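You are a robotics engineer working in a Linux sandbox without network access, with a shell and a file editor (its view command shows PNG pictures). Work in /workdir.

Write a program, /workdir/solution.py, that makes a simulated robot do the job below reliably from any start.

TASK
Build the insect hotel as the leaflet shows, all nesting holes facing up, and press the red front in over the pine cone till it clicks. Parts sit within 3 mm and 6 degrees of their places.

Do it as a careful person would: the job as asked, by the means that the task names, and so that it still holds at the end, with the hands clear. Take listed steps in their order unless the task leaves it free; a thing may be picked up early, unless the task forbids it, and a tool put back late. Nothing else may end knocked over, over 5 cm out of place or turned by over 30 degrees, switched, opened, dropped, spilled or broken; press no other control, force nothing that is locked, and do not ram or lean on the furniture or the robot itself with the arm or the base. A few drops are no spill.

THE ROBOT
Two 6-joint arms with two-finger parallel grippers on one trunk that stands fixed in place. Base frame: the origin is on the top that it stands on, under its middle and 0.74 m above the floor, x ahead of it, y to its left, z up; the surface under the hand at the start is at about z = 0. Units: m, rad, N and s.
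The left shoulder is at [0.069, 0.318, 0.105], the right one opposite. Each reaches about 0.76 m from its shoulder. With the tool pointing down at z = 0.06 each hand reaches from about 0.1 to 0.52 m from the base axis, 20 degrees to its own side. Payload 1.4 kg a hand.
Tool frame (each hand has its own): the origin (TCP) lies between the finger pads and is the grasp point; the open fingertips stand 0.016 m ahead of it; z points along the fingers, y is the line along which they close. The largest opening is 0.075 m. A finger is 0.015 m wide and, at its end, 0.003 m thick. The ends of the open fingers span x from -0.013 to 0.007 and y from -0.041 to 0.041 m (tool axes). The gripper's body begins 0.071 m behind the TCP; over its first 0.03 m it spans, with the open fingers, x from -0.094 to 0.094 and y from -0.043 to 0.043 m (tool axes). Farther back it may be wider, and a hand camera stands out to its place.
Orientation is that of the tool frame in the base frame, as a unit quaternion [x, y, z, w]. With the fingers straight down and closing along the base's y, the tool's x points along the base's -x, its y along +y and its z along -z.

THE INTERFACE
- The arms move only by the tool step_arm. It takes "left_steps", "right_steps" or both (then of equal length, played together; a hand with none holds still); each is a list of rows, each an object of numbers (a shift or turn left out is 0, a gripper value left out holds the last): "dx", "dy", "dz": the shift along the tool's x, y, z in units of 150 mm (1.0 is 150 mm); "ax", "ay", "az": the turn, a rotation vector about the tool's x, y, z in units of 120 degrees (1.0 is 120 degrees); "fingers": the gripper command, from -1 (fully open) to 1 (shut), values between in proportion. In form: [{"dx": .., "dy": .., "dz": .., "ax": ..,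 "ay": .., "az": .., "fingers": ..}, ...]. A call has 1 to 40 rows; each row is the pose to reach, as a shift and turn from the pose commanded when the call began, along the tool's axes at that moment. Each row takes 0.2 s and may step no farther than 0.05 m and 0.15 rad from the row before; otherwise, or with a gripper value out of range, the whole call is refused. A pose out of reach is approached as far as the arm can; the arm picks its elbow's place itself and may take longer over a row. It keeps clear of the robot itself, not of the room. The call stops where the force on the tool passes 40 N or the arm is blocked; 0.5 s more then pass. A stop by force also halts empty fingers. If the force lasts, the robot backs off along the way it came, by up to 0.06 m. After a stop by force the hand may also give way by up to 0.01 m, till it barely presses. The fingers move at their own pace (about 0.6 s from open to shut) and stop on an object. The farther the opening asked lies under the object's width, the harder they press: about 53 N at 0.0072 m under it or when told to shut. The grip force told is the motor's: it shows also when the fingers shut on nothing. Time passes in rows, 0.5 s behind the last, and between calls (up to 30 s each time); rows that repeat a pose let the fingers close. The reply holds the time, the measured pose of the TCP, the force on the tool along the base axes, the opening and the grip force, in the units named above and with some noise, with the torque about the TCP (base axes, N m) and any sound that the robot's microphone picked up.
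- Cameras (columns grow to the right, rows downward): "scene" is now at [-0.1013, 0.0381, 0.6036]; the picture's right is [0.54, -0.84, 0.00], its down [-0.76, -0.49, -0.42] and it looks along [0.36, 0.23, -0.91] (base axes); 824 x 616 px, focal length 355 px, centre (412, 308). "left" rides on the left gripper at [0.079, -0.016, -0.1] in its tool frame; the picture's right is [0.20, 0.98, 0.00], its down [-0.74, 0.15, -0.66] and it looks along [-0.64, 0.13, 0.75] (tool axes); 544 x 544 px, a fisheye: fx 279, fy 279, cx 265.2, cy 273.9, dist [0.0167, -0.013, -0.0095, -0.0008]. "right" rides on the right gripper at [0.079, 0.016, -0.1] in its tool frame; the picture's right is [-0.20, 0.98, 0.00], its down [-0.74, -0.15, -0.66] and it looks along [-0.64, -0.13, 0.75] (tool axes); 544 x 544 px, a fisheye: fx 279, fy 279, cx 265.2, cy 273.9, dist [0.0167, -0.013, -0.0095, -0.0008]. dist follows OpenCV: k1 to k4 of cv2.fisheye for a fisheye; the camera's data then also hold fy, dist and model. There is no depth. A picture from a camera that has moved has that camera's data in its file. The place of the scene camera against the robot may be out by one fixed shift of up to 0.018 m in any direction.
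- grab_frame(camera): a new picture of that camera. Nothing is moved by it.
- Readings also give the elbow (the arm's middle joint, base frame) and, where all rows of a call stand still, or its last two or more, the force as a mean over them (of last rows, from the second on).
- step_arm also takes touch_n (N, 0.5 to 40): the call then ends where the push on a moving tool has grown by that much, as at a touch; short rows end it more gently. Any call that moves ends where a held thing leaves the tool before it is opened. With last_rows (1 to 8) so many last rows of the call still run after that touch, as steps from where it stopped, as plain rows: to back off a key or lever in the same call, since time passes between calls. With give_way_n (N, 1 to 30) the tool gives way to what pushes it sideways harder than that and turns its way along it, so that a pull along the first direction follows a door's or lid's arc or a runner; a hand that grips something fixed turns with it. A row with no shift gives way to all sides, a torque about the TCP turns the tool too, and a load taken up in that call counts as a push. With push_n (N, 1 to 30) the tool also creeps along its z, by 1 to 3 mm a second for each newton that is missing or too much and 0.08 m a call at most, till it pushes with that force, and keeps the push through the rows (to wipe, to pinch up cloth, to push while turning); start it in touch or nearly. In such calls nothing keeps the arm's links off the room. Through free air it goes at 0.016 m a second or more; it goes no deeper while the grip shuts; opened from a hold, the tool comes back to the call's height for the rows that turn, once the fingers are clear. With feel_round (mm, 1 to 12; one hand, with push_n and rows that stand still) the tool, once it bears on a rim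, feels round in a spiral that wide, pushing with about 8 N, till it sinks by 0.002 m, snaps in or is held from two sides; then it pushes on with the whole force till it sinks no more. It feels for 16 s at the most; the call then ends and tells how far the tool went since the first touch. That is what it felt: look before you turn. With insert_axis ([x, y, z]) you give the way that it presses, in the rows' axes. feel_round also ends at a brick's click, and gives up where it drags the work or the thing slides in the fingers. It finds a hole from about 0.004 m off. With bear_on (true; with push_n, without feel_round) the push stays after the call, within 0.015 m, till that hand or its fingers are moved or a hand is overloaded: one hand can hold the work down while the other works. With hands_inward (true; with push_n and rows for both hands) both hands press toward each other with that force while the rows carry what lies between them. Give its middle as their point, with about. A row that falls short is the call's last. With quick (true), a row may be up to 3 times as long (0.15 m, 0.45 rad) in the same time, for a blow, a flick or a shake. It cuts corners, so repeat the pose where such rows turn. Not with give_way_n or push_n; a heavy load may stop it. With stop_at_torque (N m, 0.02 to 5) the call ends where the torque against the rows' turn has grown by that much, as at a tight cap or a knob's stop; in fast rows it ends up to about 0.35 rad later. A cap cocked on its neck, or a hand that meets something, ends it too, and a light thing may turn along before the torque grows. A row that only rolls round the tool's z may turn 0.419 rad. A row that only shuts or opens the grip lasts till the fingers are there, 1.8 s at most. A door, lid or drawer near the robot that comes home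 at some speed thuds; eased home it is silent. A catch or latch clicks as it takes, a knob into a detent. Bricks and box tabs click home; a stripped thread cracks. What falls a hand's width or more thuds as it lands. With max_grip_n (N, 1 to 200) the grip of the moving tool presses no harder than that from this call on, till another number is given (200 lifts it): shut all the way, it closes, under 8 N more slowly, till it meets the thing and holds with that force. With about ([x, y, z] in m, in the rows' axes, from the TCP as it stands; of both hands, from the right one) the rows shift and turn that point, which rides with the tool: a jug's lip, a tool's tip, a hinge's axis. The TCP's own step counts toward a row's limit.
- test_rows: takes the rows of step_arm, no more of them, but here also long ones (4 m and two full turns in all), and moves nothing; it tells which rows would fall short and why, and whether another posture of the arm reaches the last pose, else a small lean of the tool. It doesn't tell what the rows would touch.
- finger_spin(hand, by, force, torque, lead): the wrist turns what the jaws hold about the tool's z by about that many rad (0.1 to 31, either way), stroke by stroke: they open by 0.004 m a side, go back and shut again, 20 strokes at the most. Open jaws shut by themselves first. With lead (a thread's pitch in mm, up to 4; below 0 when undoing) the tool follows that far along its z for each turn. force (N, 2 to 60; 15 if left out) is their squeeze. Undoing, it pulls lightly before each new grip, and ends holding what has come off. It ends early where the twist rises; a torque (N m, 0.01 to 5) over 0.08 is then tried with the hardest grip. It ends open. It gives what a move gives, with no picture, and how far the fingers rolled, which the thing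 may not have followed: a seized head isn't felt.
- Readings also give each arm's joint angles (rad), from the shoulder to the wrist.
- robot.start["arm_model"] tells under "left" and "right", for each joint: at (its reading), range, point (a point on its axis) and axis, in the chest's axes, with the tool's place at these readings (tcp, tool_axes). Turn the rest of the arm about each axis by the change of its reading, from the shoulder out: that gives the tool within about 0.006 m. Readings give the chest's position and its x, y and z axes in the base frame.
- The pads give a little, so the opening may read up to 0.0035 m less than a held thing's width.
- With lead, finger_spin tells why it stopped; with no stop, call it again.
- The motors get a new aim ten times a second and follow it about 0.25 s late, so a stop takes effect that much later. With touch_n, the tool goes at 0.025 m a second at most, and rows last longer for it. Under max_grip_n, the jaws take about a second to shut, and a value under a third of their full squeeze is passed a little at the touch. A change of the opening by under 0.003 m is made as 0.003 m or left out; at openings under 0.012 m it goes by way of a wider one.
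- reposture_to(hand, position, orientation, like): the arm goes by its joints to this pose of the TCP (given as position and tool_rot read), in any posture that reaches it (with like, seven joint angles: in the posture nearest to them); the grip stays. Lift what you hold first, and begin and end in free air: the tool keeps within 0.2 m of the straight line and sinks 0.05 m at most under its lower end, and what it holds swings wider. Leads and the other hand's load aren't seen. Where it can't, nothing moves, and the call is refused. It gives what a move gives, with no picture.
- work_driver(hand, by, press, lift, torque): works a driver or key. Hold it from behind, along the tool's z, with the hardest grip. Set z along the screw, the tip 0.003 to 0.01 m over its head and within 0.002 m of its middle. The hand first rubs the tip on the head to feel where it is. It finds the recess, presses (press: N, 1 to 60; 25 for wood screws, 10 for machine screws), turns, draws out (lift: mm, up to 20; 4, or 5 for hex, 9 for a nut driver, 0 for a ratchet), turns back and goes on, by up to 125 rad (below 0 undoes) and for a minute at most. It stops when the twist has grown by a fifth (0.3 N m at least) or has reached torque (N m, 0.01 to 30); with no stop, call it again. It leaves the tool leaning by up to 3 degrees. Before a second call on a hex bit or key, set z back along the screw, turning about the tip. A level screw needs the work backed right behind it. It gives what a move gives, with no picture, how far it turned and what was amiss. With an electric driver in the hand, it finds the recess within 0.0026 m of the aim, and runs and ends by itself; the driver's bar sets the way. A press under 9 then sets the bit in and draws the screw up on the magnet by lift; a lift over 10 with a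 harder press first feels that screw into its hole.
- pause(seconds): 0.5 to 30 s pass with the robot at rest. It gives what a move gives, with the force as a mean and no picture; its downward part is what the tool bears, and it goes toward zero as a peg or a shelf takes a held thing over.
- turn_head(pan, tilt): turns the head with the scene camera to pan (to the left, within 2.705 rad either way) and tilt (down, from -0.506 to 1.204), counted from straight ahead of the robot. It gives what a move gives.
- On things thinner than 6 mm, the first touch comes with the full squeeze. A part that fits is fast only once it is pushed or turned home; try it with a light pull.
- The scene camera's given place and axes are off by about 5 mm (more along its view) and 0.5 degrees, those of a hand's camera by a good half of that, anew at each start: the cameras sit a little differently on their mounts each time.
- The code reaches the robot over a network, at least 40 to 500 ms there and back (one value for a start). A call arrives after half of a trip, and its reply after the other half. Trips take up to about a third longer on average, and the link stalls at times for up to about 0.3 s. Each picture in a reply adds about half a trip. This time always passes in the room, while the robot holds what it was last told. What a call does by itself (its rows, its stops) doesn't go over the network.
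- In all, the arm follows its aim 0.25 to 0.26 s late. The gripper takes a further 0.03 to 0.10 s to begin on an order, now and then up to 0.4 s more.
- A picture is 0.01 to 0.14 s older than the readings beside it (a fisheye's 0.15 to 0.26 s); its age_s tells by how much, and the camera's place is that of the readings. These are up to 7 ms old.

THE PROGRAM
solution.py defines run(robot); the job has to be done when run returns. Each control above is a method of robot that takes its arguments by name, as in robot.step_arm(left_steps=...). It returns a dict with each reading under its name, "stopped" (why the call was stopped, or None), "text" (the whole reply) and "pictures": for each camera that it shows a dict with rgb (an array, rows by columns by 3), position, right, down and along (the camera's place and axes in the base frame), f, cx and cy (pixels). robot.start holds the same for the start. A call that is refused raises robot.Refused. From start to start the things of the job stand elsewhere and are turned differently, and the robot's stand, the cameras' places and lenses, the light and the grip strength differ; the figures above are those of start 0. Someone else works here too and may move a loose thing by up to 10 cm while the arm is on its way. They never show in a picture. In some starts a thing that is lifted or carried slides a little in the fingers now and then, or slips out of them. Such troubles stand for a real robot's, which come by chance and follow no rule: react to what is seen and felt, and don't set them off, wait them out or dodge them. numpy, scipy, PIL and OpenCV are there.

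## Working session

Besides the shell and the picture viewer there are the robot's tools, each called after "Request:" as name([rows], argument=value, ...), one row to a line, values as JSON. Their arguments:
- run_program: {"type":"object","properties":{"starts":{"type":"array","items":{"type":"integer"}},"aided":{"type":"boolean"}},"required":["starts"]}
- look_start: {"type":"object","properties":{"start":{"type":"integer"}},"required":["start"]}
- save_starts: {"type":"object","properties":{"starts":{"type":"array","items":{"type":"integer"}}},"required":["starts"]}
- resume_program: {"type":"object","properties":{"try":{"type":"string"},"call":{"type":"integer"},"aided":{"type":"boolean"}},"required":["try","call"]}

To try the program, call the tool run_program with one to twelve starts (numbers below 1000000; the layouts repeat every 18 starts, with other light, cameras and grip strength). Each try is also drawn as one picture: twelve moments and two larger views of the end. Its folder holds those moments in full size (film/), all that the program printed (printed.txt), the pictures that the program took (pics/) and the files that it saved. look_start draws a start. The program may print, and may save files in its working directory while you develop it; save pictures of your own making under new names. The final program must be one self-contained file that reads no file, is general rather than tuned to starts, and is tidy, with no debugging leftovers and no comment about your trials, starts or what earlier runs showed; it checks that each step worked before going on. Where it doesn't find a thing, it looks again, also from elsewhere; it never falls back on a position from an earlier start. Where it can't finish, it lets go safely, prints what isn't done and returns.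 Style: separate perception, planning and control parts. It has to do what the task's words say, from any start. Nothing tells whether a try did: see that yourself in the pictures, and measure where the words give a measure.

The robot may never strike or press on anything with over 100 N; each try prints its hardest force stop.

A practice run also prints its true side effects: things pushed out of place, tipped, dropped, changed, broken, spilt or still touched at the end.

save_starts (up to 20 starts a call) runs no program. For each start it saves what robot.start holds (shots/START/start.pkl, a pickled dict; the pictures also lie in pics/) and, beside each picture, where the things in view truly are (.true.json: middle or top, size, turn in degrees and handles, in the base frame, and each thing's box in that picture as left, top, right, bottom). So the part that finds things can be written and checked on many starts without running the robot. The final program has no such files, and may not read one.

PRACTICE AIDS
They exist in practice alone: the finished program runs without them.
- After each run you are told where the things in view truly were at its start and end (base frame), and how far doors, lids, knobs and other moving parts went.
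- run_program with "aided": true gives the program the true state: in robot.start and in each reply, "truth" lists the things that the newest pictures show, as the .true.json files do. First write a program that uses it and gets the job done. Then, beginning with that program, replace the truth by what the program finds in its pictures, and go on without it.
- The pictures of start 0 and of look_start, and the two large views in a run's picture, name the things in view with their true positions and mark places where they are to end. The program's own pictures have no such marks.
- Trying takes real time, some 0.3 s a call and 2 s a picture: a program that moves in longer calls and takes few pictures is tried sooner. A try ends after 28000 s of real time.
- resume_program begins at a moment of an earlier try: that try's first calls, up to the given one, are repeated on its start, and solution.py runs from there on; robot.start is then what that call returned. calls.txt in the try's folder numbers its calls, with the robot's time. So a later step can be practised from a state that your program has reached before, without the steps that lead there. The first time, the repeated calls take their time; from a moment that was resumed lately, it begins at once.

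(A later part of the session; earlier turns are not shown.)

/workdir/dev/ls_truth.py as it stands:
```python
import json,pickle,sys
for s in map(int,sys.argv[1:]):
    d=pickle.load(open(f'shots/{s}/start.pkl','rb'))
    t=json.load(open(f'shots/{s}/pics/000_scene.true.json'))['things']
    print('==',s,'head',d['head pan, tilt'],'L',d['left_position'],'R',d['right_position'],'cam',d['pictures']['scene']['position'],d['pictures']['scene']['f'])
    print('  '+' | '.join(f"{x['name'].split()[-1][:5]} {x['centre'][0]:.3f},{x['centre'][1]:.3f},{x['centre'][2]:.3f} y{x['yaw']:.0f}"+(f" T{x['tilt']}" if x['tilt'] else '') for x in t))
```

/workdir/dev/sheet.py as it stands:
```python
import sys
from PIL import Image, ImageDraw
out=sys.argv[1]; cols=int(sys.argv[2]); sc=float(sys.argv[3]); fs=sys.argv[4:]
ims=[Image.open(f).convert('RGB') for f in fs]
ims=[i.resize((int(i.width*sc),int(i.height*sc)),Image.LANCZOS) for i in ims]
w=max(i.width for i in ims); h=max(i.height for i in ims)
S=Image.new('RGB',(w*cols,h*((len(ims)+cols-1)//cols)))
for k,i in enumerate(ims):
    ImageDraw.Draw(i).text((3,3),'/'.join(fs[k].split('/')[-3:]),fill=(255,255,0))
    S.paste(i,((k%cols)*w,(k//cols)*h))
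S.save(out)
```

View /workdir/view/a.png

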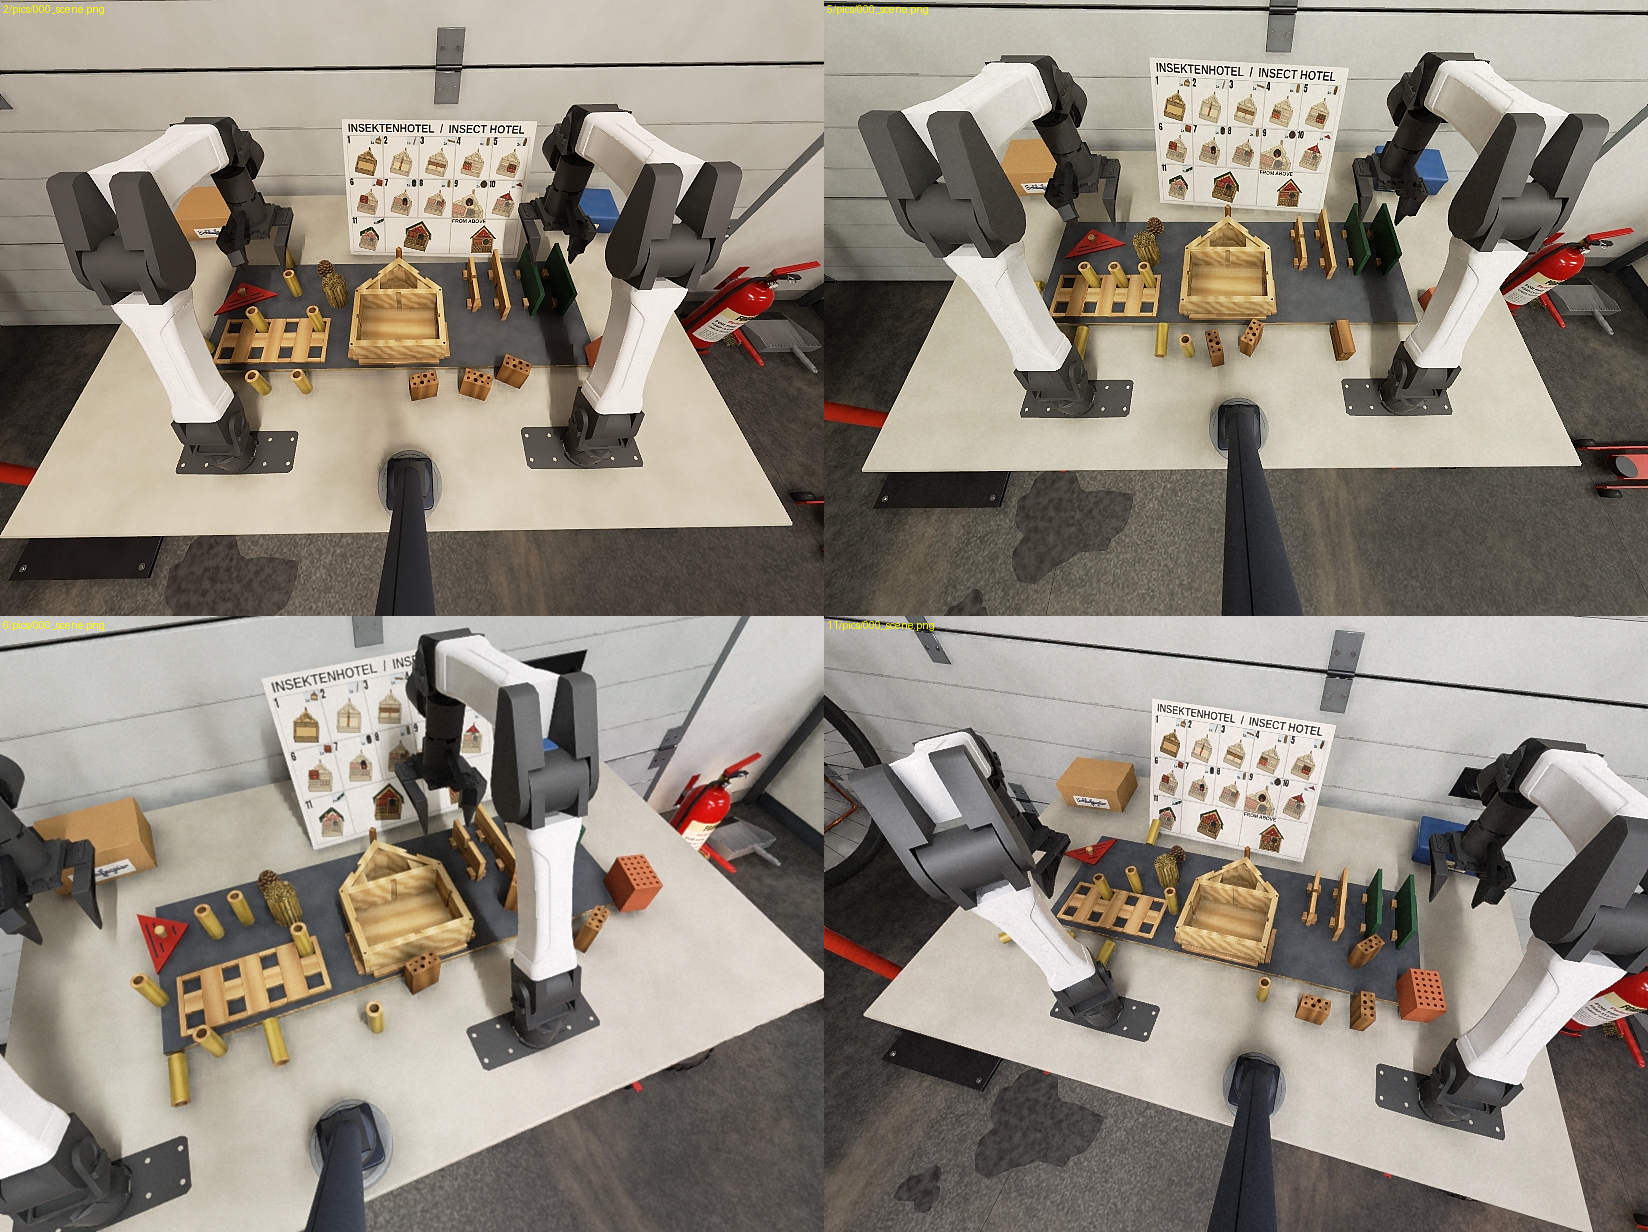

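Request:
look_start(start=17)

```text
time: 0.0
left_position: [0.397, 0.2962, 0.1066]
left_tool_rot: [0.001, 1.0, -0.003, -0.011]
left_wrist_force: [-0.7, 0.2, 0.3]
left_moment: [0.01, 0.0, 0.0]
left_width: 0.0749
left_grip_force: 0.1
left_joint angles: [0.007, 0.447, 0.0, 1.354, 1.363, 1.566, 0.005]
left_elbow: [0.194, 0.299, 0.343]
right_position: [0.398, -0.2977, 0.1196]
right_tool_rot: [-0.001, 1.0, -0.001, -0.014]
right_wrist_force: [-0.1, -0.8, -0.4]
right_moment: [0.0, -0.05, 0.0]
right_width: 0.0749
right_grip_force: 0.0
right_joint angles: [0.007, 0.459, 0.0, 1.285, 1.426, 1.573, 0.005]
right_elbow: [0.1968, -0.2991, 0.342]
chest position: [0.0001, 0.0, 0.1049]
chest axes: [[1.0, 0.0, 0.0], [0.0, 1.0, 0.0], [0.0, 0.0, 1.0]]
head pan, tilt: [0.108, 0.909]
pictures: runs/002_start17/pics/000_scene.png, runs/002_start17/pics/000_right.png, runs/002_start17/pics/000_left.png
```

```bash
cd /workdir; ls -R runs; python3 -c "
from PIL import Image
im=Image.open('runs/002_start17/pics/000_scene.png').crop((100,40,824,480)).resize((1810,1100),Image.LANCZOS); im.save('view/a.png')"; python3 dev/sheet.py view/b.png 2 1.5 runs/002_start17/pics/000_{left,right}.png
```

```text
runs:
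002_start17

runs/002_start17:
pics

runs/002_start17/pics:
000_left.json
000_left.png
000_right.json
000_right.png
000_scene.json
000_scene.png
```

View /workdir/view/a.png

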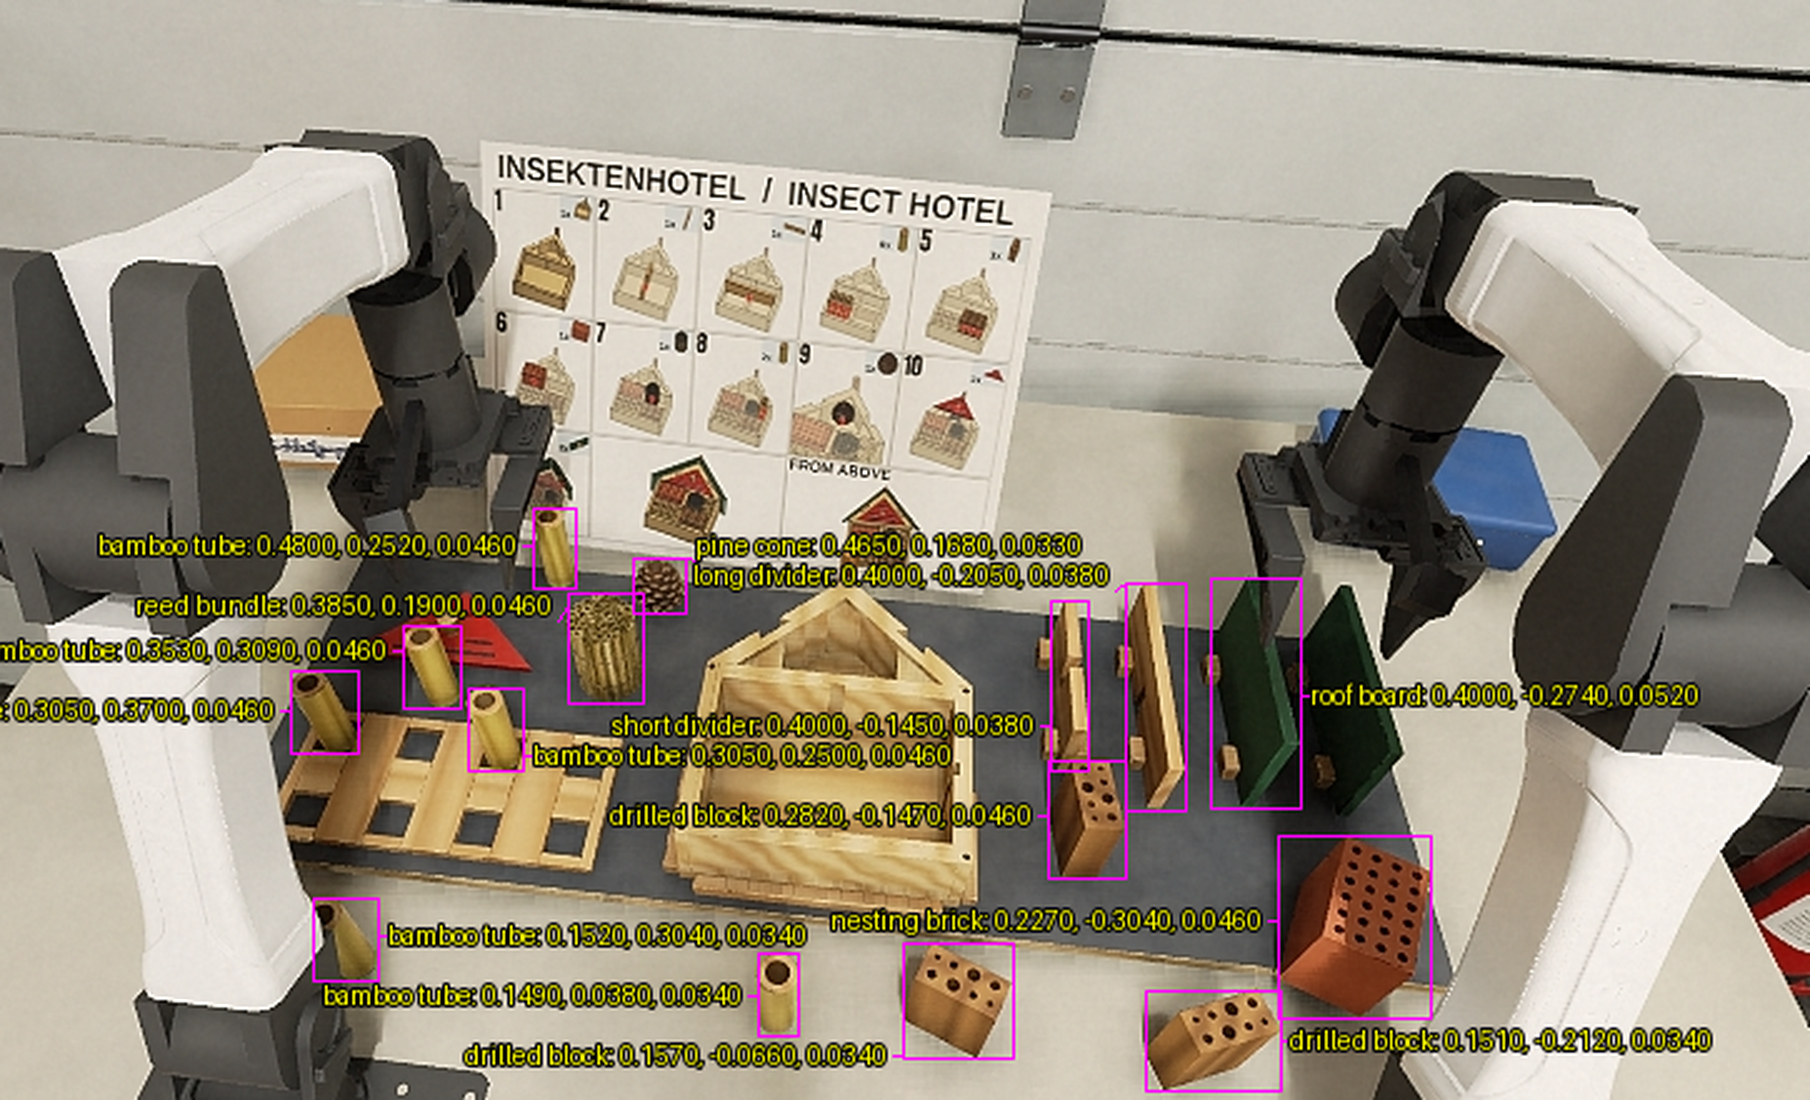

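View /workdir/view/b.png

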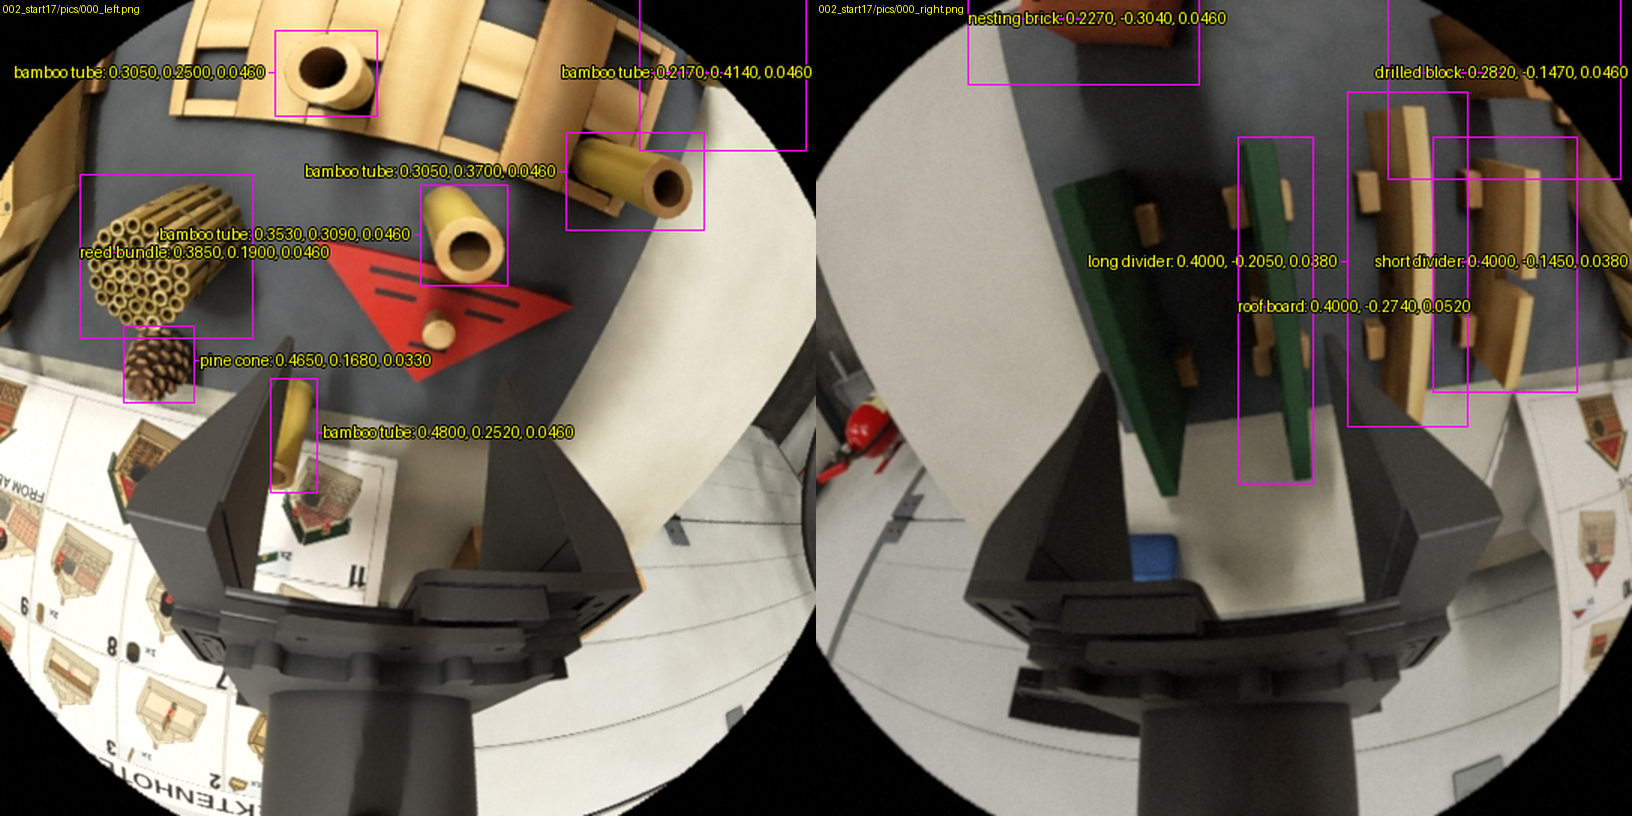

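```bash
cd /workdir
cat > dev/base.py <<'E'
import numpy as np, time, pickle
from scipy.spatial.transform import Rotation as Rot
def T_of(p,R):
    T=np.eye(4); T[:3,:3]=R; T[:3,3]=p; return T
def rv(v): return Rot.from_rotvec(v).as_matrix()
DOWN=np.diag([-1.,1,-1])
def tool(p,yaw=0,pitch=0,roll=0):
    # pitch>0: fingers point outward (forward)
    return T_of(p,rv([0,0,np.radians(yaw)])@rv([0,-np.radians(pitch),0])@rv([np.radians(roll),0,0])@DOWN)
class Bot:
    def __init__(s,robot):
        s.r=robot; s.last=robot.start; s.log=[]; s.pics=[]
        s.cmd={h:s.read(h) for h in('left','right')}
    def read(s,h):
        return T_of(s.last[h+'_position'],Rot.from_quat(s.last[h+'_tool_rot']).as_matrix())
    def call(s,name,**k):
        t=time.time()
        r=getattr(s.r,name)(**k)
        if 'left_position' in r: s.last=r
        s.log.append((name,k,{a:b for a,b in r.items() if a!='pictures'},{h:s.cmd[h].copy() for h in s.cmd},time.time()-t))
        return r
    def rows(s,h,T,step=0.04,astep=0.12,fingers=None):
        D=np.linalg.inv(s.cmd[h])@T; d=D[:3,3]; a=Rot.from_matrix(D[:3,:3]).as_rotvec()
        n=int(max(1,np.ceil(np.linalg.norm(d)/step),np.ceil(np.linalg.norm(a)/astep)))
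        out=[]
        for i in range(1,n+1):
            u=i/n; r=dict(zip(('dx','dy','dz','ax','ay','az'),map(float,list(d*u/.15)+list(a*u/np.radians(120)))))
            if fingers is not None: r['fingers']=fingers
            out.append(r)
        return out
    def move(s,h,T,step=0.04,fingers=None,**k):
        rows=s.rows(h,T,step,fingers=fingers); s.cmd[h]=T.copy()
        r=s.call('step_arm',**{h+'_steps':rows},**k); s.rep(h,r); return r
    def repo(s,h,T,**k):
        old=s.cmd[h]; s.cmd[h]=T.copy()
        try:
            r=s.call('reposture_to',hand=h,position=list(map(float,T[:3,3])),orientation=list(map(float,Rot.from_matrix(T[:3,:3]).as_quat())),**k)
        except s.r.Refused as e:
            s.cmd[h]=old; print('refused',e); return None
        s.rep(h,r); return r
    def rep(s,h,r):
        M=s.read(h); C=s.cmd[h]
        print(f"t={r['time']} {h} cmd",C[:3,3].round(3),'err mm',((M[:3,3]-C[:3,3])*1e3).round(1),'deg',np.degrees(Rot.from_matrix(M[:3,:3]@C[:3,:3].T).as_rotvec()).round(1),'F',r[h+'_wrist_force'],'w',r[h+'_width'],r['stopped'],list(r.get('pictures',{})),'%.1fs'%s.log[-1][-1])
    def pic(s,cam,tag=''):
        r=s.call('grab_frame',camera=cam); p=dict(r['pictures'][cam]); p['cam']=cam; p['tag']=tag
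        p['read']={a:b for a,b in s.last.items() if a not in('pictures','text')}; p['truth']=r.get('truth')
        s.pics.append(p); return p
    def save(s):
        pickle.dump({'log':s.log,'pics':s.pics,'start':{a:b for a,b in s.r.start.items() if a!='pictures'}},open('data.pkl','wb'))
E
cat > dev/e1.py <<'E'
def run(robot):
    import os
    print(os.getcwd(), os.listdir('.'))
    b=Bot(robot)
    try:
        r=b.move('left',tool([0.36,0.3,0.25])); print(r['text']); print(r.keys())
        b.move('right',tool([0.36,-0.3,0.25]))
        b.pic('left'); print(b.log[-1][2]['text'], b.log[-1][-1], b.log[-1][2].keys())
        r=robot.test_rows(left_steps=b.rows('left',tool([0.6,0.3,0.25]))); print(r)
        b.move('left',tool([0.30,0.02,0.2])); b.pic('left'); b.pic('scene')
        b.move('left',tool([0.33,0.02,0.14])); b.pic('left')
        b.move('left',tool([0.38,0.02,0.13],0,0)); b.pic('left')
        b.move('left',tool([0.42,0.02,0.12],0,10)); b.pic('left')
        b.move('left',tool([0.42,0.02,0.22],0,30)); b.pic('left')
        b.move('left',tool([0.48,0.02,0.24],0,40)); b.pic('left')
        b.move('left',tool([0.36,0.3,0.25]))
        r=b.repo('right',tool([0.33,-0.02,0.2])); print(r['text'])
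        b.pic('right')
        b.move('right',tool([0.46,-0.12,0.22],0,30)); b.pic('right')
        b.move('right',tool([0.48,-0.12,0.13],0,20)); b.pic('right')
        b.move('right',tool([0.48,-0.04,0.13],0,20)); b.pic('right')
        b.move('right',tool([0.3,-0.2,0.25]))
        r=b.call('turn_head',pan=0,tilt=0.8); print(r['text'],r['pictures'].keys())
        b.pic('scene')
    finally:
        b.save()
E
cat dev/base.py dev/e1.py > solution.py
```

```text
(no output)
```

Request:
run_program(starts=[17], aided=true)

```text
start 17: the program crashed; ended at 17 s after 19 calls; force stops 0; side effects: none; picture: runs/003_start17/film.png
truly, at the start (base frame, m): short divider middle [0.4, -0.145, 0.038], turned 0.0 degrees; long divider middle [0.4, -0.205, 0.038], turned 0.0 degrees; bamboo tube middle [0.217, 0.414, 0.046], turned 28.0 degrees; bamboo tube middle [0.149, 0.038, 0.034], turned -76.0 degrees; bamboo tube middle [0.152, 0.304, 0.034], turned 122.0 degrees; bamboo tube middle [0.305, 0.37, 0.046], turned 110.0 degrees; bamboo tube middle [0.353, 0.309, 0.046], turned -16.0 degrees; bamboo tube middle [0.305, 0.25, 0.046], turned -150.0 degrees; bamboo tube middle [0.48, 0.252, 0.046], turned -99.0 degrees; drilled block middle [0.151, -0.212, 0.034], turned 22.0 degrees; drilled block middle [0.157, -0.066, 0.034], turned 158.0 degrees; drilled block middle [0.282, -0.147, 0.046], turned 96.0 degrees; nesting brick middle [0.227, -0.304, 0.046], turned -22.0 degrees; reed bundle middle [0.385, 0.19, 0.046], turned -90.0 degrees; pine cone middle [0.465, 0.168, 0.033], turned -97.0 degrees; roof board middle [0.4, -0.274, 0.052], turned 0.0 degrees
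truly, at the end (base frame, m): short divider middle [0.4, -0.145, 0.038], turned 0.0 degrees; long divider middle [0.4, -0.205, 0.038], turned 0.0 degrees; bamboo tube middle [0.149, 0.038, 0.034], turned -76.0 degrees; bamboo tube middle [0.152, 0.304, 0.034], turned 122.0 degrees; bamboo tube middle [0.305, 0.37, 0.046], turned 110.0 degrees; bamboo tube middle [0.353, 0.309, 0.046], turned -16.0 degrees; bamboo tube middle [0.305, 0.25, 0.046], turned -150.0 degrees; bamboo tube middle [0.48, 0.252, 0.046], turned -99.0 degrees; drilled block middle [0.151, -0.212, 0.034], turned 22.0 degrees; drilled block middle [0.157, -0.066, 0.034], turned 158.0 degrees; drilled block middle [0.282, -0.147, 0.046], turned 96.0 degrees; nesting brick middle [0.227, -0.304, 0.046], turned -22.0 degrees; reed bundle middle [0.385, 0.19, 0.046], turned -90.0 degrees; pine cone middle [0.465, 0.168, 0.033], turned -97.0 degrees; roof board middle [0.4, -0.273, 0.052], turned 0.0 degrees; roof board middle [0.4, -0.339, 0.052], turned 0.0 degrees
 [0.305, 0.25, 0.046], 'size': [0.024, 0.024, 0.068], 'yaw': -150.0, 'tilt': 0, 'foot_top_z': [0.012, 0.08]}, {'name': 'bamboo tube', 'centre': [0.48, 0.252, 0.046], 'size': [0.024, 0.024, 0.068], 'yaw': -99.0, 'tilt': 0, 'foot_top_z': [0.012, 0.08]}, {'name': 'drilled block', 'centre': [0.151, -0.212, 0.034], 'size': [0.024, 0.049, 0.068], 'yaw': 22.0, 'tilt': 0, 'foot_top_z': [0.0, 0.068]}, {'name': 'drilled block', 'centre': [0.157, -0.066, 0.034], 'size': [0.024, 0.049, 0.068], 'yaw': 158.0, 'tilt': 0, 'foot_top_z': [0.0, 0.068]}, {'name': 'drilled block', 'centre': [0.282, -0.147, 0.046], 'size': [0.024, 0.049, 0.068], 'yaw': 96.0, 'tilt': 0, 'foot_top_z': [0.012, 0.08]}, {'name': 'nesting brick', 'centre': [0.227, -0.304, 0.046], 'size':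 [0.073, 0.049, 0.068], 'yaw': -22.0, 'tilt': 0, 'foot_top_z': [0.012, 0.08]}, {'name': 'reed bundle', 'centre': [0.385, 0.19, 0.046], 'size': [0.048, 0.047, 0.068], 'yaw': -90.0, 'tilt': 0, 'foot_top_z': [0.012, 0.08]}, {'name': 'pine cone', 'centre': [0.465, 0.168, 0.033], 'size': [0.042, 0.042, 0.041], 'yaw': -97.0, 'tilt': 0, 'foot_top_z': [0.012, 0.053]}], 'pictures': {}}
t=5.4 left cmd [0.3  0.02 0.2 ] err mm [ 21.   -3.6 -92.1] deg [-0.5  0.7 -0.2] F [-3.4, 1.4, -0.8] w 0.0749 None [] 1.5s
t=7.4 left cmd [0.33 0.02 0.14] err mm [  6.2  -4.5 -62.7] deg [-1.8  1.7 -1. ] F [-4.8, 2.3, 11.5] w 0.0749 None [] 1.2s
t=9.0 left cmd [0.38 0.02 0.13] err mm [-19.5  -3.3 -52.3] deg [-1.8  6.9 -1.3] F [-7.4, 0.8, 12.1] w 0.0749 None [] 1.8s
t=10.7 left cmd [0.42 0.02 0.12] err mm [-32.3  -3.5 -44.4] deg [-1.6  9.  -1.4] F [-8.1, -1.9, 18.6] w 0.0749 None [] 1.9s
t=12.5 left cmd [0.42 0.02 0.22] err mm [ 19.2  -2.4 -95.3] deg [-0.2  1.4 -0.1] F [1.4, -1.4, -0.3] w 0.0749 None [] 1.9s
t=14.1 left cmd [0.48 0.02 0.24] err mm [ 22.8  -2.1 -93.1] deg [-0.3  0.8 -0.1] F [-2.5, 2.1, -1.9] w 0.0749 None [] 0.8s
t=16.9 left cmd [0.36 0.3  0.25] err mm [ 23.6  -2.  -94.4] deg [0.  0.6 0.2] F [-2.9, -0.1, -0.8] w 0.0749 None [] 1.6s
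refused it found no way there; nothing moved
Traceback (most recent call last):
  File "solution.py", line 66, in run
    r=b.repo('right',tool([0.33,-0.02,0.2])); print(r['text'])
                                                    ~^^^^^^^^
TypeError: 'NoneType' object is not subscriptable
```

```bash
cd /workdir; ls -R runs/003_start17; cut -c1-700 runs/003_start17/printed.txt | head -60; cat runs/003_start17/calls.txt | cut -c1-200
```

```text
runs/003_start17:
calls.txt
data.pkl
film
film.png
pics
printed.txt
solution.py

runs/003_start17/film:
00_0s.png
01_0s.png
02_5s.png
03_5s.png
04_5s.png
05_6s.png
06_6s.png
07_12s.png
08_12s.png
09_12s.png
10_17s.png
11_17s.png

runs/003_start17/pics:
000_left.json
000_left.png
000_right.json
000_right.png
000_scene.json
000_scene.png
003_left.json
003_left.png
007_left.json
007_left.png
008_scene.json
008_scene.png
010_left.json
010_left.png
012_left.json
012_left.png
014_left.json
014_left.png
017_left.json
017_left.png
019_left.json
019_left.png
/workdir/runs/003_start17 ['.link', 'solution.py', 'printed.txt', 'pics']
t=1.1 left cmd [0.36 0.3  0.25] err mm [ 22.8  -2.6 -95.1] deg [-0.3  0.9 -0.1] F [-0.5, -0.8, 0.1] w 0.0749 None [] 0.6s
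time: 1.1
left_position: [0.3828, 0.2974, 0.1549]
left_tool_rot: [0.001, 1.0, -0.003, -0.008]
left_wrist_force: [-0.5, -0.8, 0.1]
left_moment: [0.02, 0.02, 0.02]
left_width: 0.0749
left_grip_force: 0.1
left_joint angles: [0.005, 0.398, 0.0, 1.229, 1.531, 1.566, 0.003]
left_elbow: [0.1821, 0.299, 0.348]
left hand out of reach, approached as far as the arm can: row 2 (row 2: joint 4 at its end (1 is at the shoulder); short by 0.025 m and 0.0 rad)
right_position: [0.398, -0.2975, 0.1195]
right_tool_rot: [-0.001, 1.0, -0.001, -0.014]
right_wrist_force: [0.1, -0.8, -0.3]
right_moment: [-0.01, 0.02, 0.03]
right_width: 0.0749
right_grip_force: 0.1
right_joint angles: [0.007, 0.461, 0.0, 1.285, 1.426, 1.573, 0.005]
right_elbow: [0.1968, -0.2991, 0.342]
left joints allow a turn about the tool's z of: [2.094, -2.094]
chest position: [0.0001, 0.0, 0.1049]
chest axes: [[1.0, 0.0, 0.0], [0.0, 1.0, 0.0], [0.0, 0.0, 1.0]]
head pan, tilt: [0.108, 0.909]
dict_keys(['stopped', 'text', 'time', 'left_position', 'left_tool_rot', 'left_wrist_force', 'left_moment', 'left_width', 'left_grip_force', 'left_joint angles', 'left_elbow', 'left hand out of reach, approached as far as the arm can', 'right_position', 'right_tool_rot', 'right_wrist_force', 'right_moment', 'right_width', 'right_grip_force', 'right_joint angles', 'right_elbow', "left joints allow a turn about the tool's z of", 'chest position', 'chest axes', 'head pan, tilt', 'truth', 'pictures'])
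t=2.3 right cmd [ 0.36 -0.3   0.25] err mm [  38.9    2.4 -100.2] deg [ 0.  -1.5  0.1] F [0.8, -0.6, -0.5] w 0.0749 None [] 0.7s
taken 1.0565471649169922 dict_keys(['stopped', 'text', 'taken', 'truth'])
{'stopped': None, 'text': 'left hand would fall short: row 1, 2, 3, 4, 5, 6 (row 1: joint 4 at its end (1 is at the shoulder); short by 0.031 m and 0.0 rad; no clear posture reaches the last pose from here)', 'left hand would fall short': 'row 1, 2, 3, 4, 5, 6 (row 1: joint 4 at its end (1 is at the shoulder); short by 0.031 m and 0.0 rad; no clear posture reaches the last pose from here)', 'truth': [{'name': 'short divider', 'centre': [0.4, -0.145, 0.038], 'size': [0.117, 0.009, 0.052], 'yaw': 0.0, 'tilt': 0, 'foot_top_z': [0.012, 0.064]}, {'name': 'long divider', 'centre': [0.4, -0.205, 0.038], 'size': [0.165, 0.009, 0.052], 'yaw': 0.0, 'tilt': 0, 'foot_top_z': [0.012, 0.064]}, {'name': 'b
t=5.4 left cmd [0.3  0.02 0.2 ] err mm [ 21.   -3.6 -92.1] deg [-0.5  0.7 -0.2] F [-3.4, 1.4, -0.8] w 0.0749 None [] 1.5s
t=7.4 left cmd [0.33 0.02 0.14] err mm [  6.2  -4.5 -62.7] deg [-1.8  1.7 -1. ] F [-4.8, 2.3, 11.5] w 0.0749 None [] 1.2s
t=9.0 left cmd [0.38 0.02 0.13] err mm [-19.5  -3.3 -52.3] deg [-1.8  6.9 -1.3] F [-7.4, 0.8, 12.1] w 0.0749 None [] 1.8s
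t=10.7 left cmd [0.42 0.02 0.12] err mm [-32.3  -3.5 -44.4] deg [-1.6  9.  -1.4] F [-8.1, -1.9, 18.6] w 0.0749 None [] 1.9s
t=12.5 left cmd [0.42 0.02 0.22] err mm [ 19.2  -2.4 -95.3] deg [-0.2  1.4 -0.1] F [1.4, -1.4, -0.3] w 0.0749 None [] 1.9s
t=14.1 left cmd [0.48 0.02 0.24] err mm [ 22.8  -2.1 -93.1] deg [-0.3  0.8 -0.1] F [-2.5, 2.1, -1.9] w 0.0749 None [] 0.8s
t=16.9 left cmd [0.36 0.3  0.25] err mm [ 23.6  -2.  -94.4] deg [0.  0.6 0.2] F [-2.9, -0.1, -0.8] w 0.0749 None [] 1.6s
refused it found no way there; nothing moved
Traceback (most recent call last):
  File "solution.py", line 66, in run
    r=b.repo('right',tool([0.33,-0.02,0.2])); print(r['text'])
                                                    ~^^^^^^^^
TypeError: 'NoneType' object is not subscriptable
1 1.1 s step_arm
2 2.3 s step_arm
3 2.6 s grab_frame
4 3.0 s test_rows
5 5.4 s step_arm
6 5.7 s grab_frame
7 6.1 s grab_frame
8 7.4 s step_arm
9 7.7 s grab_frame
10 9.0 s step_arm
11 9.3 s grab_frame
12 10.7 s step_arm
13 11.0 s grab_frame
14 12.5 s step_arm
15 12.8 s grab_frame
16 14.1 s step_arm
17 14.4 s grab_frame
18 16.9 s step_arm
```

```bash
cd /workdir; python3 dev/sheet.py view/a.png 3 1.1 runs/003_start17/pics/{007,010,017,019}_left.png runs/003_start17/film/04_5s.png runs/003_start17/film/08_12s.png; python3 -c "
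from PIL import Image
print(Image.open('runs/003_start17/film/04_5s.png').size, Image.open('runs/003_start17/film.png').size)"
```

```text
(640, 400) (1280, 1000)
```

View /workdir/runs/003_start17/film.png

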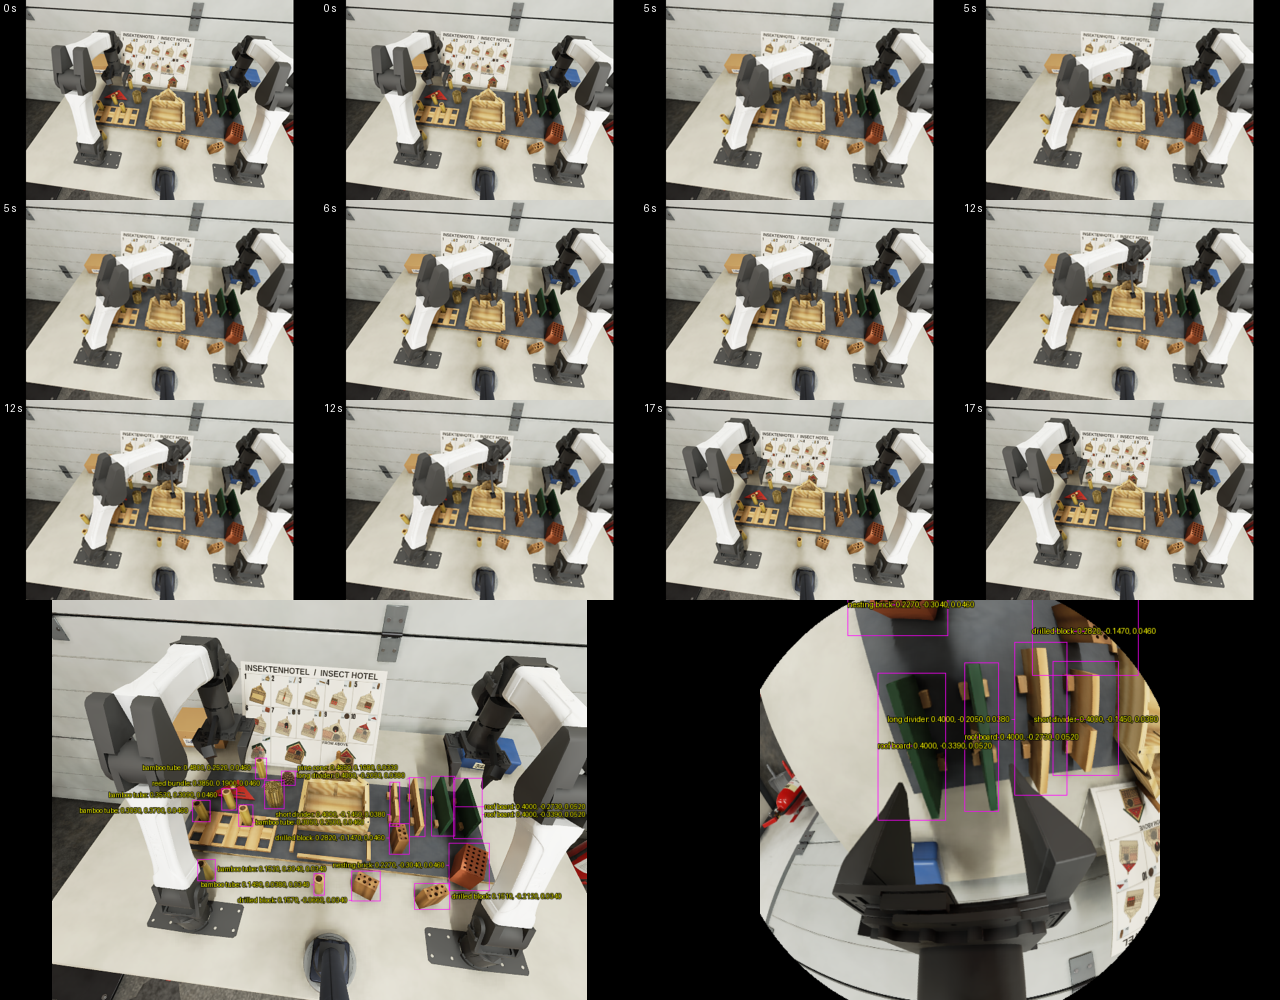

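```bash
cd /workdir; cat > dev/k0.py <<'E'
import pickle, numpy as np
from scipy.spatial.transform import Rotation as Rot
np.set_printoptions(precision=4,suppress=True,linewidth=160)
for s in (0,5,17):
  d=pickle.load(open(f'shots/{s}/start.pkl','rb'))
  for h in('left','right'):
    m=d['arm_model'][h]; idx=[0,1,3,4,5,6]
    P=np.array(m['point'])[idx]+d['chest position']; A=np.array(m['axis'])[idx]; at=np.array(m['at'])[idx]
    q=np.array([0,0,np.pi/2,np.pi/2,np.pi/2,0])
    R=np.eye(3);t=np.zeros(3)
    print(s,h)
    for i in range(6):
        print('  ',R@P[i]+t,R@A[i])
        Ri=Rot.from_rotvec(A[i]/np.linalg.norm(A[i])*(q[i]-at[i])).as_matrix(); ti=P[i]-Ri@P[i]
        t=R@ti+t; R=R@Ri
    print('  tcp',R@(np.array(m['tcp'])+d['chest position'])+t, (R@np.array(m['tool_axes']).T).ravel(), (R@np.array(m['tool_axes'])).ravel())
    if s==0: print(Rot.from_quat(d[h+'_tool_rot']).as_matrix(), m['tool_axes'])
E
python3 dev/k0.py
```

```text
0 left
   [0.06   0.2999 0.0639] [ 0.  0. -1.]
   [0.08   0.2999 0.1048] [-0.0001  1.      0.    ]
   [0.08   0.2999 0.3689] [-0.0001  1.      0.    ]
   [0.325  0.2999 0.4289] [-0.0001  1.      0.    ]
   [0.3644 0.2999 0.3549] [1.     0.0001 0.0001]
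   [0.3249 0.2999 0.3196] [-0.0002  0.0001  1.    ]
  tcp [0.281  0.3    0.1886] [-1.     -0.      0.0002 -0.      1.     -0.0001 -0.0001 -0.0001 -1.    ] [-1.     -0.      0.0048 -0.0001  1.     -0.0001 -0.0047 -0.0001 -0.9999]
[[-1.     -0.004  -0.002 ]
 [-0.004   0.9999  0.01  ]
 [ 0.002   0.01   -0.9999]] [[-1.0, -0.0039, 0.0023], [-0.0039, 0.9999, 0.0101], [-0.0023, 0.0101, -0.9999]]
0 right
   [ 0.06   -0.3001  0.0639] [0. 0. 1.]
   [ 0.08   -0.3001  0.1048] [0. 1. 0.]
   [ 0.08   -0.3001  0.3688] [0. 1. 0.]
   [ 0.3249 -0.3001  0.4289] [0. 1. 0.]
   [ 0.3645 -0.3001  0.3548] [-1.      0.     -0.0002]
   [ 0.3249 -0.3001  0.3196] [ 0.0001  0.     -1.    ]
  tcp [ 0.281  -0.3001  0.1885] [-1.     -0.      0.0001  0.      1.      0.     -0.0002  0.0001 -1.    ] [-0.9985 -0.0001  0.0533 -0.0002  1.      0.0002 -0.0533  0.0001 -0.9986]
[[-0.9997  0.0021 -0.026 ]
 [ 0.0019  1.      0.008 ]
 [ 0.026   0.008  -0.9996]] [[-0.9996, 0.0025, 0.0266], [0.0026, 1.0, 0.0072], [-0.0266, 0.0072, -0.9996]]
5 left
   [0.06   0.3001 0.0641] [ 0.  0. -1.]
   [0.08  0.3   0.105] [-0.0001  1.      0.    ]
   [0.08   0.3    0.3691] [-0.0001  1.      0.    ]
   [0.325  0.3001 0.429 ] [-0.0001  1.      0.    ]
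   [0.3645 0.3002 0.355 ] [ 1.      0.0001 -0.0001]
   [0.325  0.3001 0.3197] [ 0.0001 -0.0001  1.    ]
  tcp [0.281  0.3001 0.1887] [-1.     -0.0001 -0.0001 -0.0001  1.      0.0001  0.0001  0.0001 -1.    ] [-0.9989  0.      0.0451  0.      1.      0.0001 -0.0451  0.0001 -0.9989]
5 right
   [ 0.06   -0.2999  0.0641] [0. 0. 1.]
   [ 0.08   -0.2998  0.105 ] [-0.0001  1.      0.    ]
   [ 0.08   -0.2999  0.369 ] [-0.0001  1.      0.    ]
   [ 0.325  -0.2999  0.429 ] [-0.0001  1.     -0.    ]
   [ 0.3645 -0.2998  0.355 ] [-1.     -0.0001  0.0001]
   [ 0.325  -0.2999  0.3197] [-0.0001 -0.     -1.    ]
  tcp [ 0.281  -0.2999  0.1887] [-1.     -0.0001 -0.0001 -0.0002  1.     -0.      0.0001 -0.     -1.    ] [-0.998  -0.0003  0.0629 -0.0002  1.     -0.0001 -0.0629 -0.     -0.998 ]
17 left
   [0.0601 0.3    0.064 ] [ 0.  0. -1.]
   [0.0801 0.2999 0.1049] [-0.0001  1.      0.    ]
   [0.0801 0.3    0.3689] [-0.0001  1.      0.    ]
   [0.3251 0.3    0.429 ] [-0.0001  1.     -0.    ]
   [0.3646 0.3    0.3549] [ 1.      0.0001 -0.0001]
   [0.3251 0.3    0.3196] [ 0. -0.  1.]
  tcp [0.2811 0.3    0.1886] [-1.0001 -0.0001 -0.     -0.0001  1.      0.      0.      0.     -1.    ] [-0.999  -0.      0.0448 -0.      1.      0.0001 -0.0448  0.     -0.999 ]
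17 right
   [ 0.0601 -0.3     0.064 ] [0. 0. 1.]
   [ 0.0801 -0.2999  0.1049] [-0.  1.  0.]
   [ 0.0801 -0.3     0.3689] [-0.  1. -0.]
   [ 0.3251 -0.2999  0.4289] [-0.  1. -0.]
   [ 0.3646 -0.3     0.355 ] [-1. -0. -0.]
   [ 0.3251 -0.3     0.3196] [ 0.     -0.0001 -1.    ]
  tcp [ 0.2811 -0.3     0.1887] [-1.     -0.0001  0.     -0.0002  1.     -0.0001 -0.     -0.     -1.    ] [-0.9984 -0.0001  0.0554 -0.0001  1.     -0.     -0.0554 -0.0001 -0.9984]
```

```bash
cd /workdir; cat > dev/kin.py <<'E'
import numpy as np
from scipy.spatial.transform import Rotation as Rot
def T_of(p,R):
    T=np.eye(4); T[:3,:3]=R; T[:3,3]=p; return T
def rv(v): return Rot.from_rotvec(v).as_matrix()
DOWN=np.diag([-1.,1,-1])
LIM=np.array([[-2.58309, 3.01942], [-1.53589, 2.05949], [0.03491, 3.05433], [-1.53589, 1.53589], [0.03491, 3.10669], [-2.05949, 2.05949]])
ZERO=np.array([0,0,1,1,1,0])*np.pi/2
SIGN={'left':np.array([-1,1,1,1,-1,-1.]),'right':np.ones(6)}
BASE={'left':np.array([.06,.3,.105]),'right':np.array([.06,-.3,.105])}
def fk(h,q):
    a=(np.asarray(q)-ZERO)*SIGN[h]
    R=rv([0,0,a[0]]); p=BASE[h]+R@[.02,0,0]
    R=R@rv([0,a[1],0]); p=p+R@[0,0,.264]
    R=R@rv([0,a[2],0]); p=p+R@[.245,0,.06]
    R=R@rv([0,a[3],0]); p=p+R@[0,0,-.074]
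    R=R@rv([-a[4],0,0])@rv([0,0,-a[5]])@DOWN
    return T_of(p+R@[.044,0,.1663],R)
def ik(h,T):
    R=T[:3,:3]; w=T[:3,3]-R@[.044,0,.1663]-BASE[h]
    a1=np.arctan2(w[1],w[0]); M=rv([0,0,-a1])@R@DOWN
    th=np.arctan2(M[0,2],M[2,2]); a5=np.arcsin(M[1,2]); a6=-np.arctan2(M[1,0],M[1,1])
    x=np.hypot(w[0],w[1])-.02+.074*np.sin(th); z=w[2]+.074*np.cos(th)
    L1=.264;L2=np.hypot(.245,.06); d=np.hypot(x,z)
    c=(d*d-L1*L1-L2*L2)/(2*L1*L2)
    if abs(c)>1: return None
    e=np.arccos(c); a2=np.arctan2(x,z)-np.arctan2(L2*np.sin(e),L1+L2*np.cos(e)); a3=e-np.arctan2(.245,.06)
    return np.array([a1,a2,a3,th-a2-a3,a5,a6])*SIGN[h]+ZERO
def margin(h,T):
    q=ik(h,T)
    return -1 if q is None else min((q-LIM[:,0]).min(),(LIM[:,1]-q).min())
E
cat > dev/t.py <<'E'
import sys; sys.path.insert(0,'dev')
from kin import *
from base import tool
import pickle
d=pickle.load(open('shots/0/start.pkl','rb'))
for h in('left','right'):
    q=np.delete(d[h+'_joint angles'],2); T=fk(h,q); print(T[:3,3],d[h+'_position'],ik(h,T)-q)
q=np.array([.3,.5,1.2,1,1.2,.5]); print(ik('left',fk('left',q)))
for yaw in (0,90):
  for pitch in (-45,-30,-15,0,15,30,45,60,90):
    out=[]
    for z in (0.012,0.06,0.09,0.13,0.16,0.2):
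        ok=[]
        for r in np.arange(0.03,0.8,0.01):
            T=T_of([.06+r,-.3,z],rv([0,-np.radians(pitch),0])@rv([0,0,np.radians(yaw)])@DOWN)
            if margin('right',T)>0.02: ok.append(r)
        out.append(f'z{z}: {min(ok):.2f}-{max(ok):.2f}' if ok else f'z{z}: ---------')
    print(yaw,'%4d'%pitch,*out)
E
python3 dev/t.py
```

```text
[0.18725851 0.62753169 0.11346403] [0.187, 0.6276, 0.1133] [ 0.00000000e+00  0.00000000e+00 -2.22044605e-16  2.22044605e-16
  0.00000000e+00  0.00000000e+00]
[ 0.39843401 -0.29678159  0.12096574] [0.3982, -0.2965, 0.121] [ 4.25007252e-17 -1.66533454e-16  4.44089210e-16 -2.22044605e-16
  0.00000000e+00  4.16333634e-17]
[0.3 0.5 1.2 1.  1.2 0.5]
0  -45 z0.012: 0.03-0.21 z0.06: 0.03-0.14 z0.09: --------- z0.13: --------- z0.16: --------- z0.2: ---------
0  -30 z0.012: 0.03-0.29 z0.06: 0.03-0.23 z0.09: 0.04-0.16 z0.13: --------- z0.16: --------- z0.2: ---------
0  -15 z0.012: 0.03-0.38 z0.06: 0.03-0.34 z0.09: 0.03-0.30 z0.13: --------- z0.16: --------- z0.2: ---------
0    0 z0.012: 0.03-0.46 z0.06: 0.03-0.44 z0.09: 0.03-0.41 z0.13: 0.08-0.37 z0.16: 0.14-0.31 z0.2: ---------
0   15 z0.012: 0.03-0.53 z0.06: 0.03-0.51 z0.09: 0.04-0.50 z0.13: 0.06-0.47 z0.16: 0.09-0.45 z0.2: 0.14-0.39
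0   30 z0.012: 0.06-0.59 z0.06: 0.05-0.58 z0.09: 0.05-0.57 z0.13: 0.05-0.55 z0.16: 0.06-0.53 z0.2: 0.09-0.50
0   45 z0.012: 0.13-0.66 z0.06: 0.11-0.65 z0.09: 0.09-0.64 z0.13: 0.09-0.62 z0.16: 0.09-0.60 z0.2: 0.09-0.58
0   60 z0.012: 0.27-0.71 z0.06: 0.18-0.70 z0.09: 0.16-0.70 z0.13: 0.13-0.68 z0.16: 0.13-0.67 z0.2: 0.13-0.65
0   90 z0.012: 0.52-0.77 z0.06: 0.45-0.77 z0.09: 0.35-0.77 z0.13: 0.32-0.77 z0.16: 0.24-0.76 z0.2: 0.22-0.75
90  -45 z0.012: 0.03-0.20 z0.06: --------- z0.09: --------- z0.13: --------- z0.16: --------- z0.2: ---------
90  -30 z0.012: 0.03-0.31 z0.06: 0.03-0.23 z0.09: --------- z0.13: --------- z0.16: --------- z0.2: ---------
90  -15 z0.012: 0.03-0.41 z0.06: 0.03-0.37 z0.09: 0.08-0.32 z0.13: --------- z0.16: --------- z0.2: ---------
90    0 z0.012: 0.03-0.51 z0.06: 0.03-0.48 z0.09: 0.06-0.46 z0.13: 0.12-0.41 z0.16: 0.18-0.35 z0.2: ---------
90   15 z0.012: 0.03-0.57 z0.06: 0.05-0.56 z0.09: 0.07-0.54 z0.13: 0.09-0.52 z0.16: 0.12-0.50 z0.2: 0.16-0.45
90   30 z0.012: 0.03-0.64 z0.06: 0.08-0.62 z0.09: 0.09-0.61 z0.13: 0.11-0.59 z0.16: 0.11-0.58 z0.2: 0.13-0.55
90   45 z0.012: 0.03-0.69 z0.06: 0.11-0.68 z0.09: 0.12-0.68 z0.13: 0.13-0.66 z0.16: 0.13-0.65 z0.2: 0.14-0.63
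90   60 z0.012: 0.03-0.74 z0.06: 0.03-0.73 z0.09: 0.14-0.73 z0.13: 0.15-0.72 z0.16: 0.15-0.71 z0.2: 0.16-0.69
90   90 z0.012: 0.03-0.76 z0.06: 0.03-0.77 z0.09: 0.06-0.77 z0.13: 0.35-0.77 z0.16: 0.33-0.77 z0.2: 0.23-0.76
```

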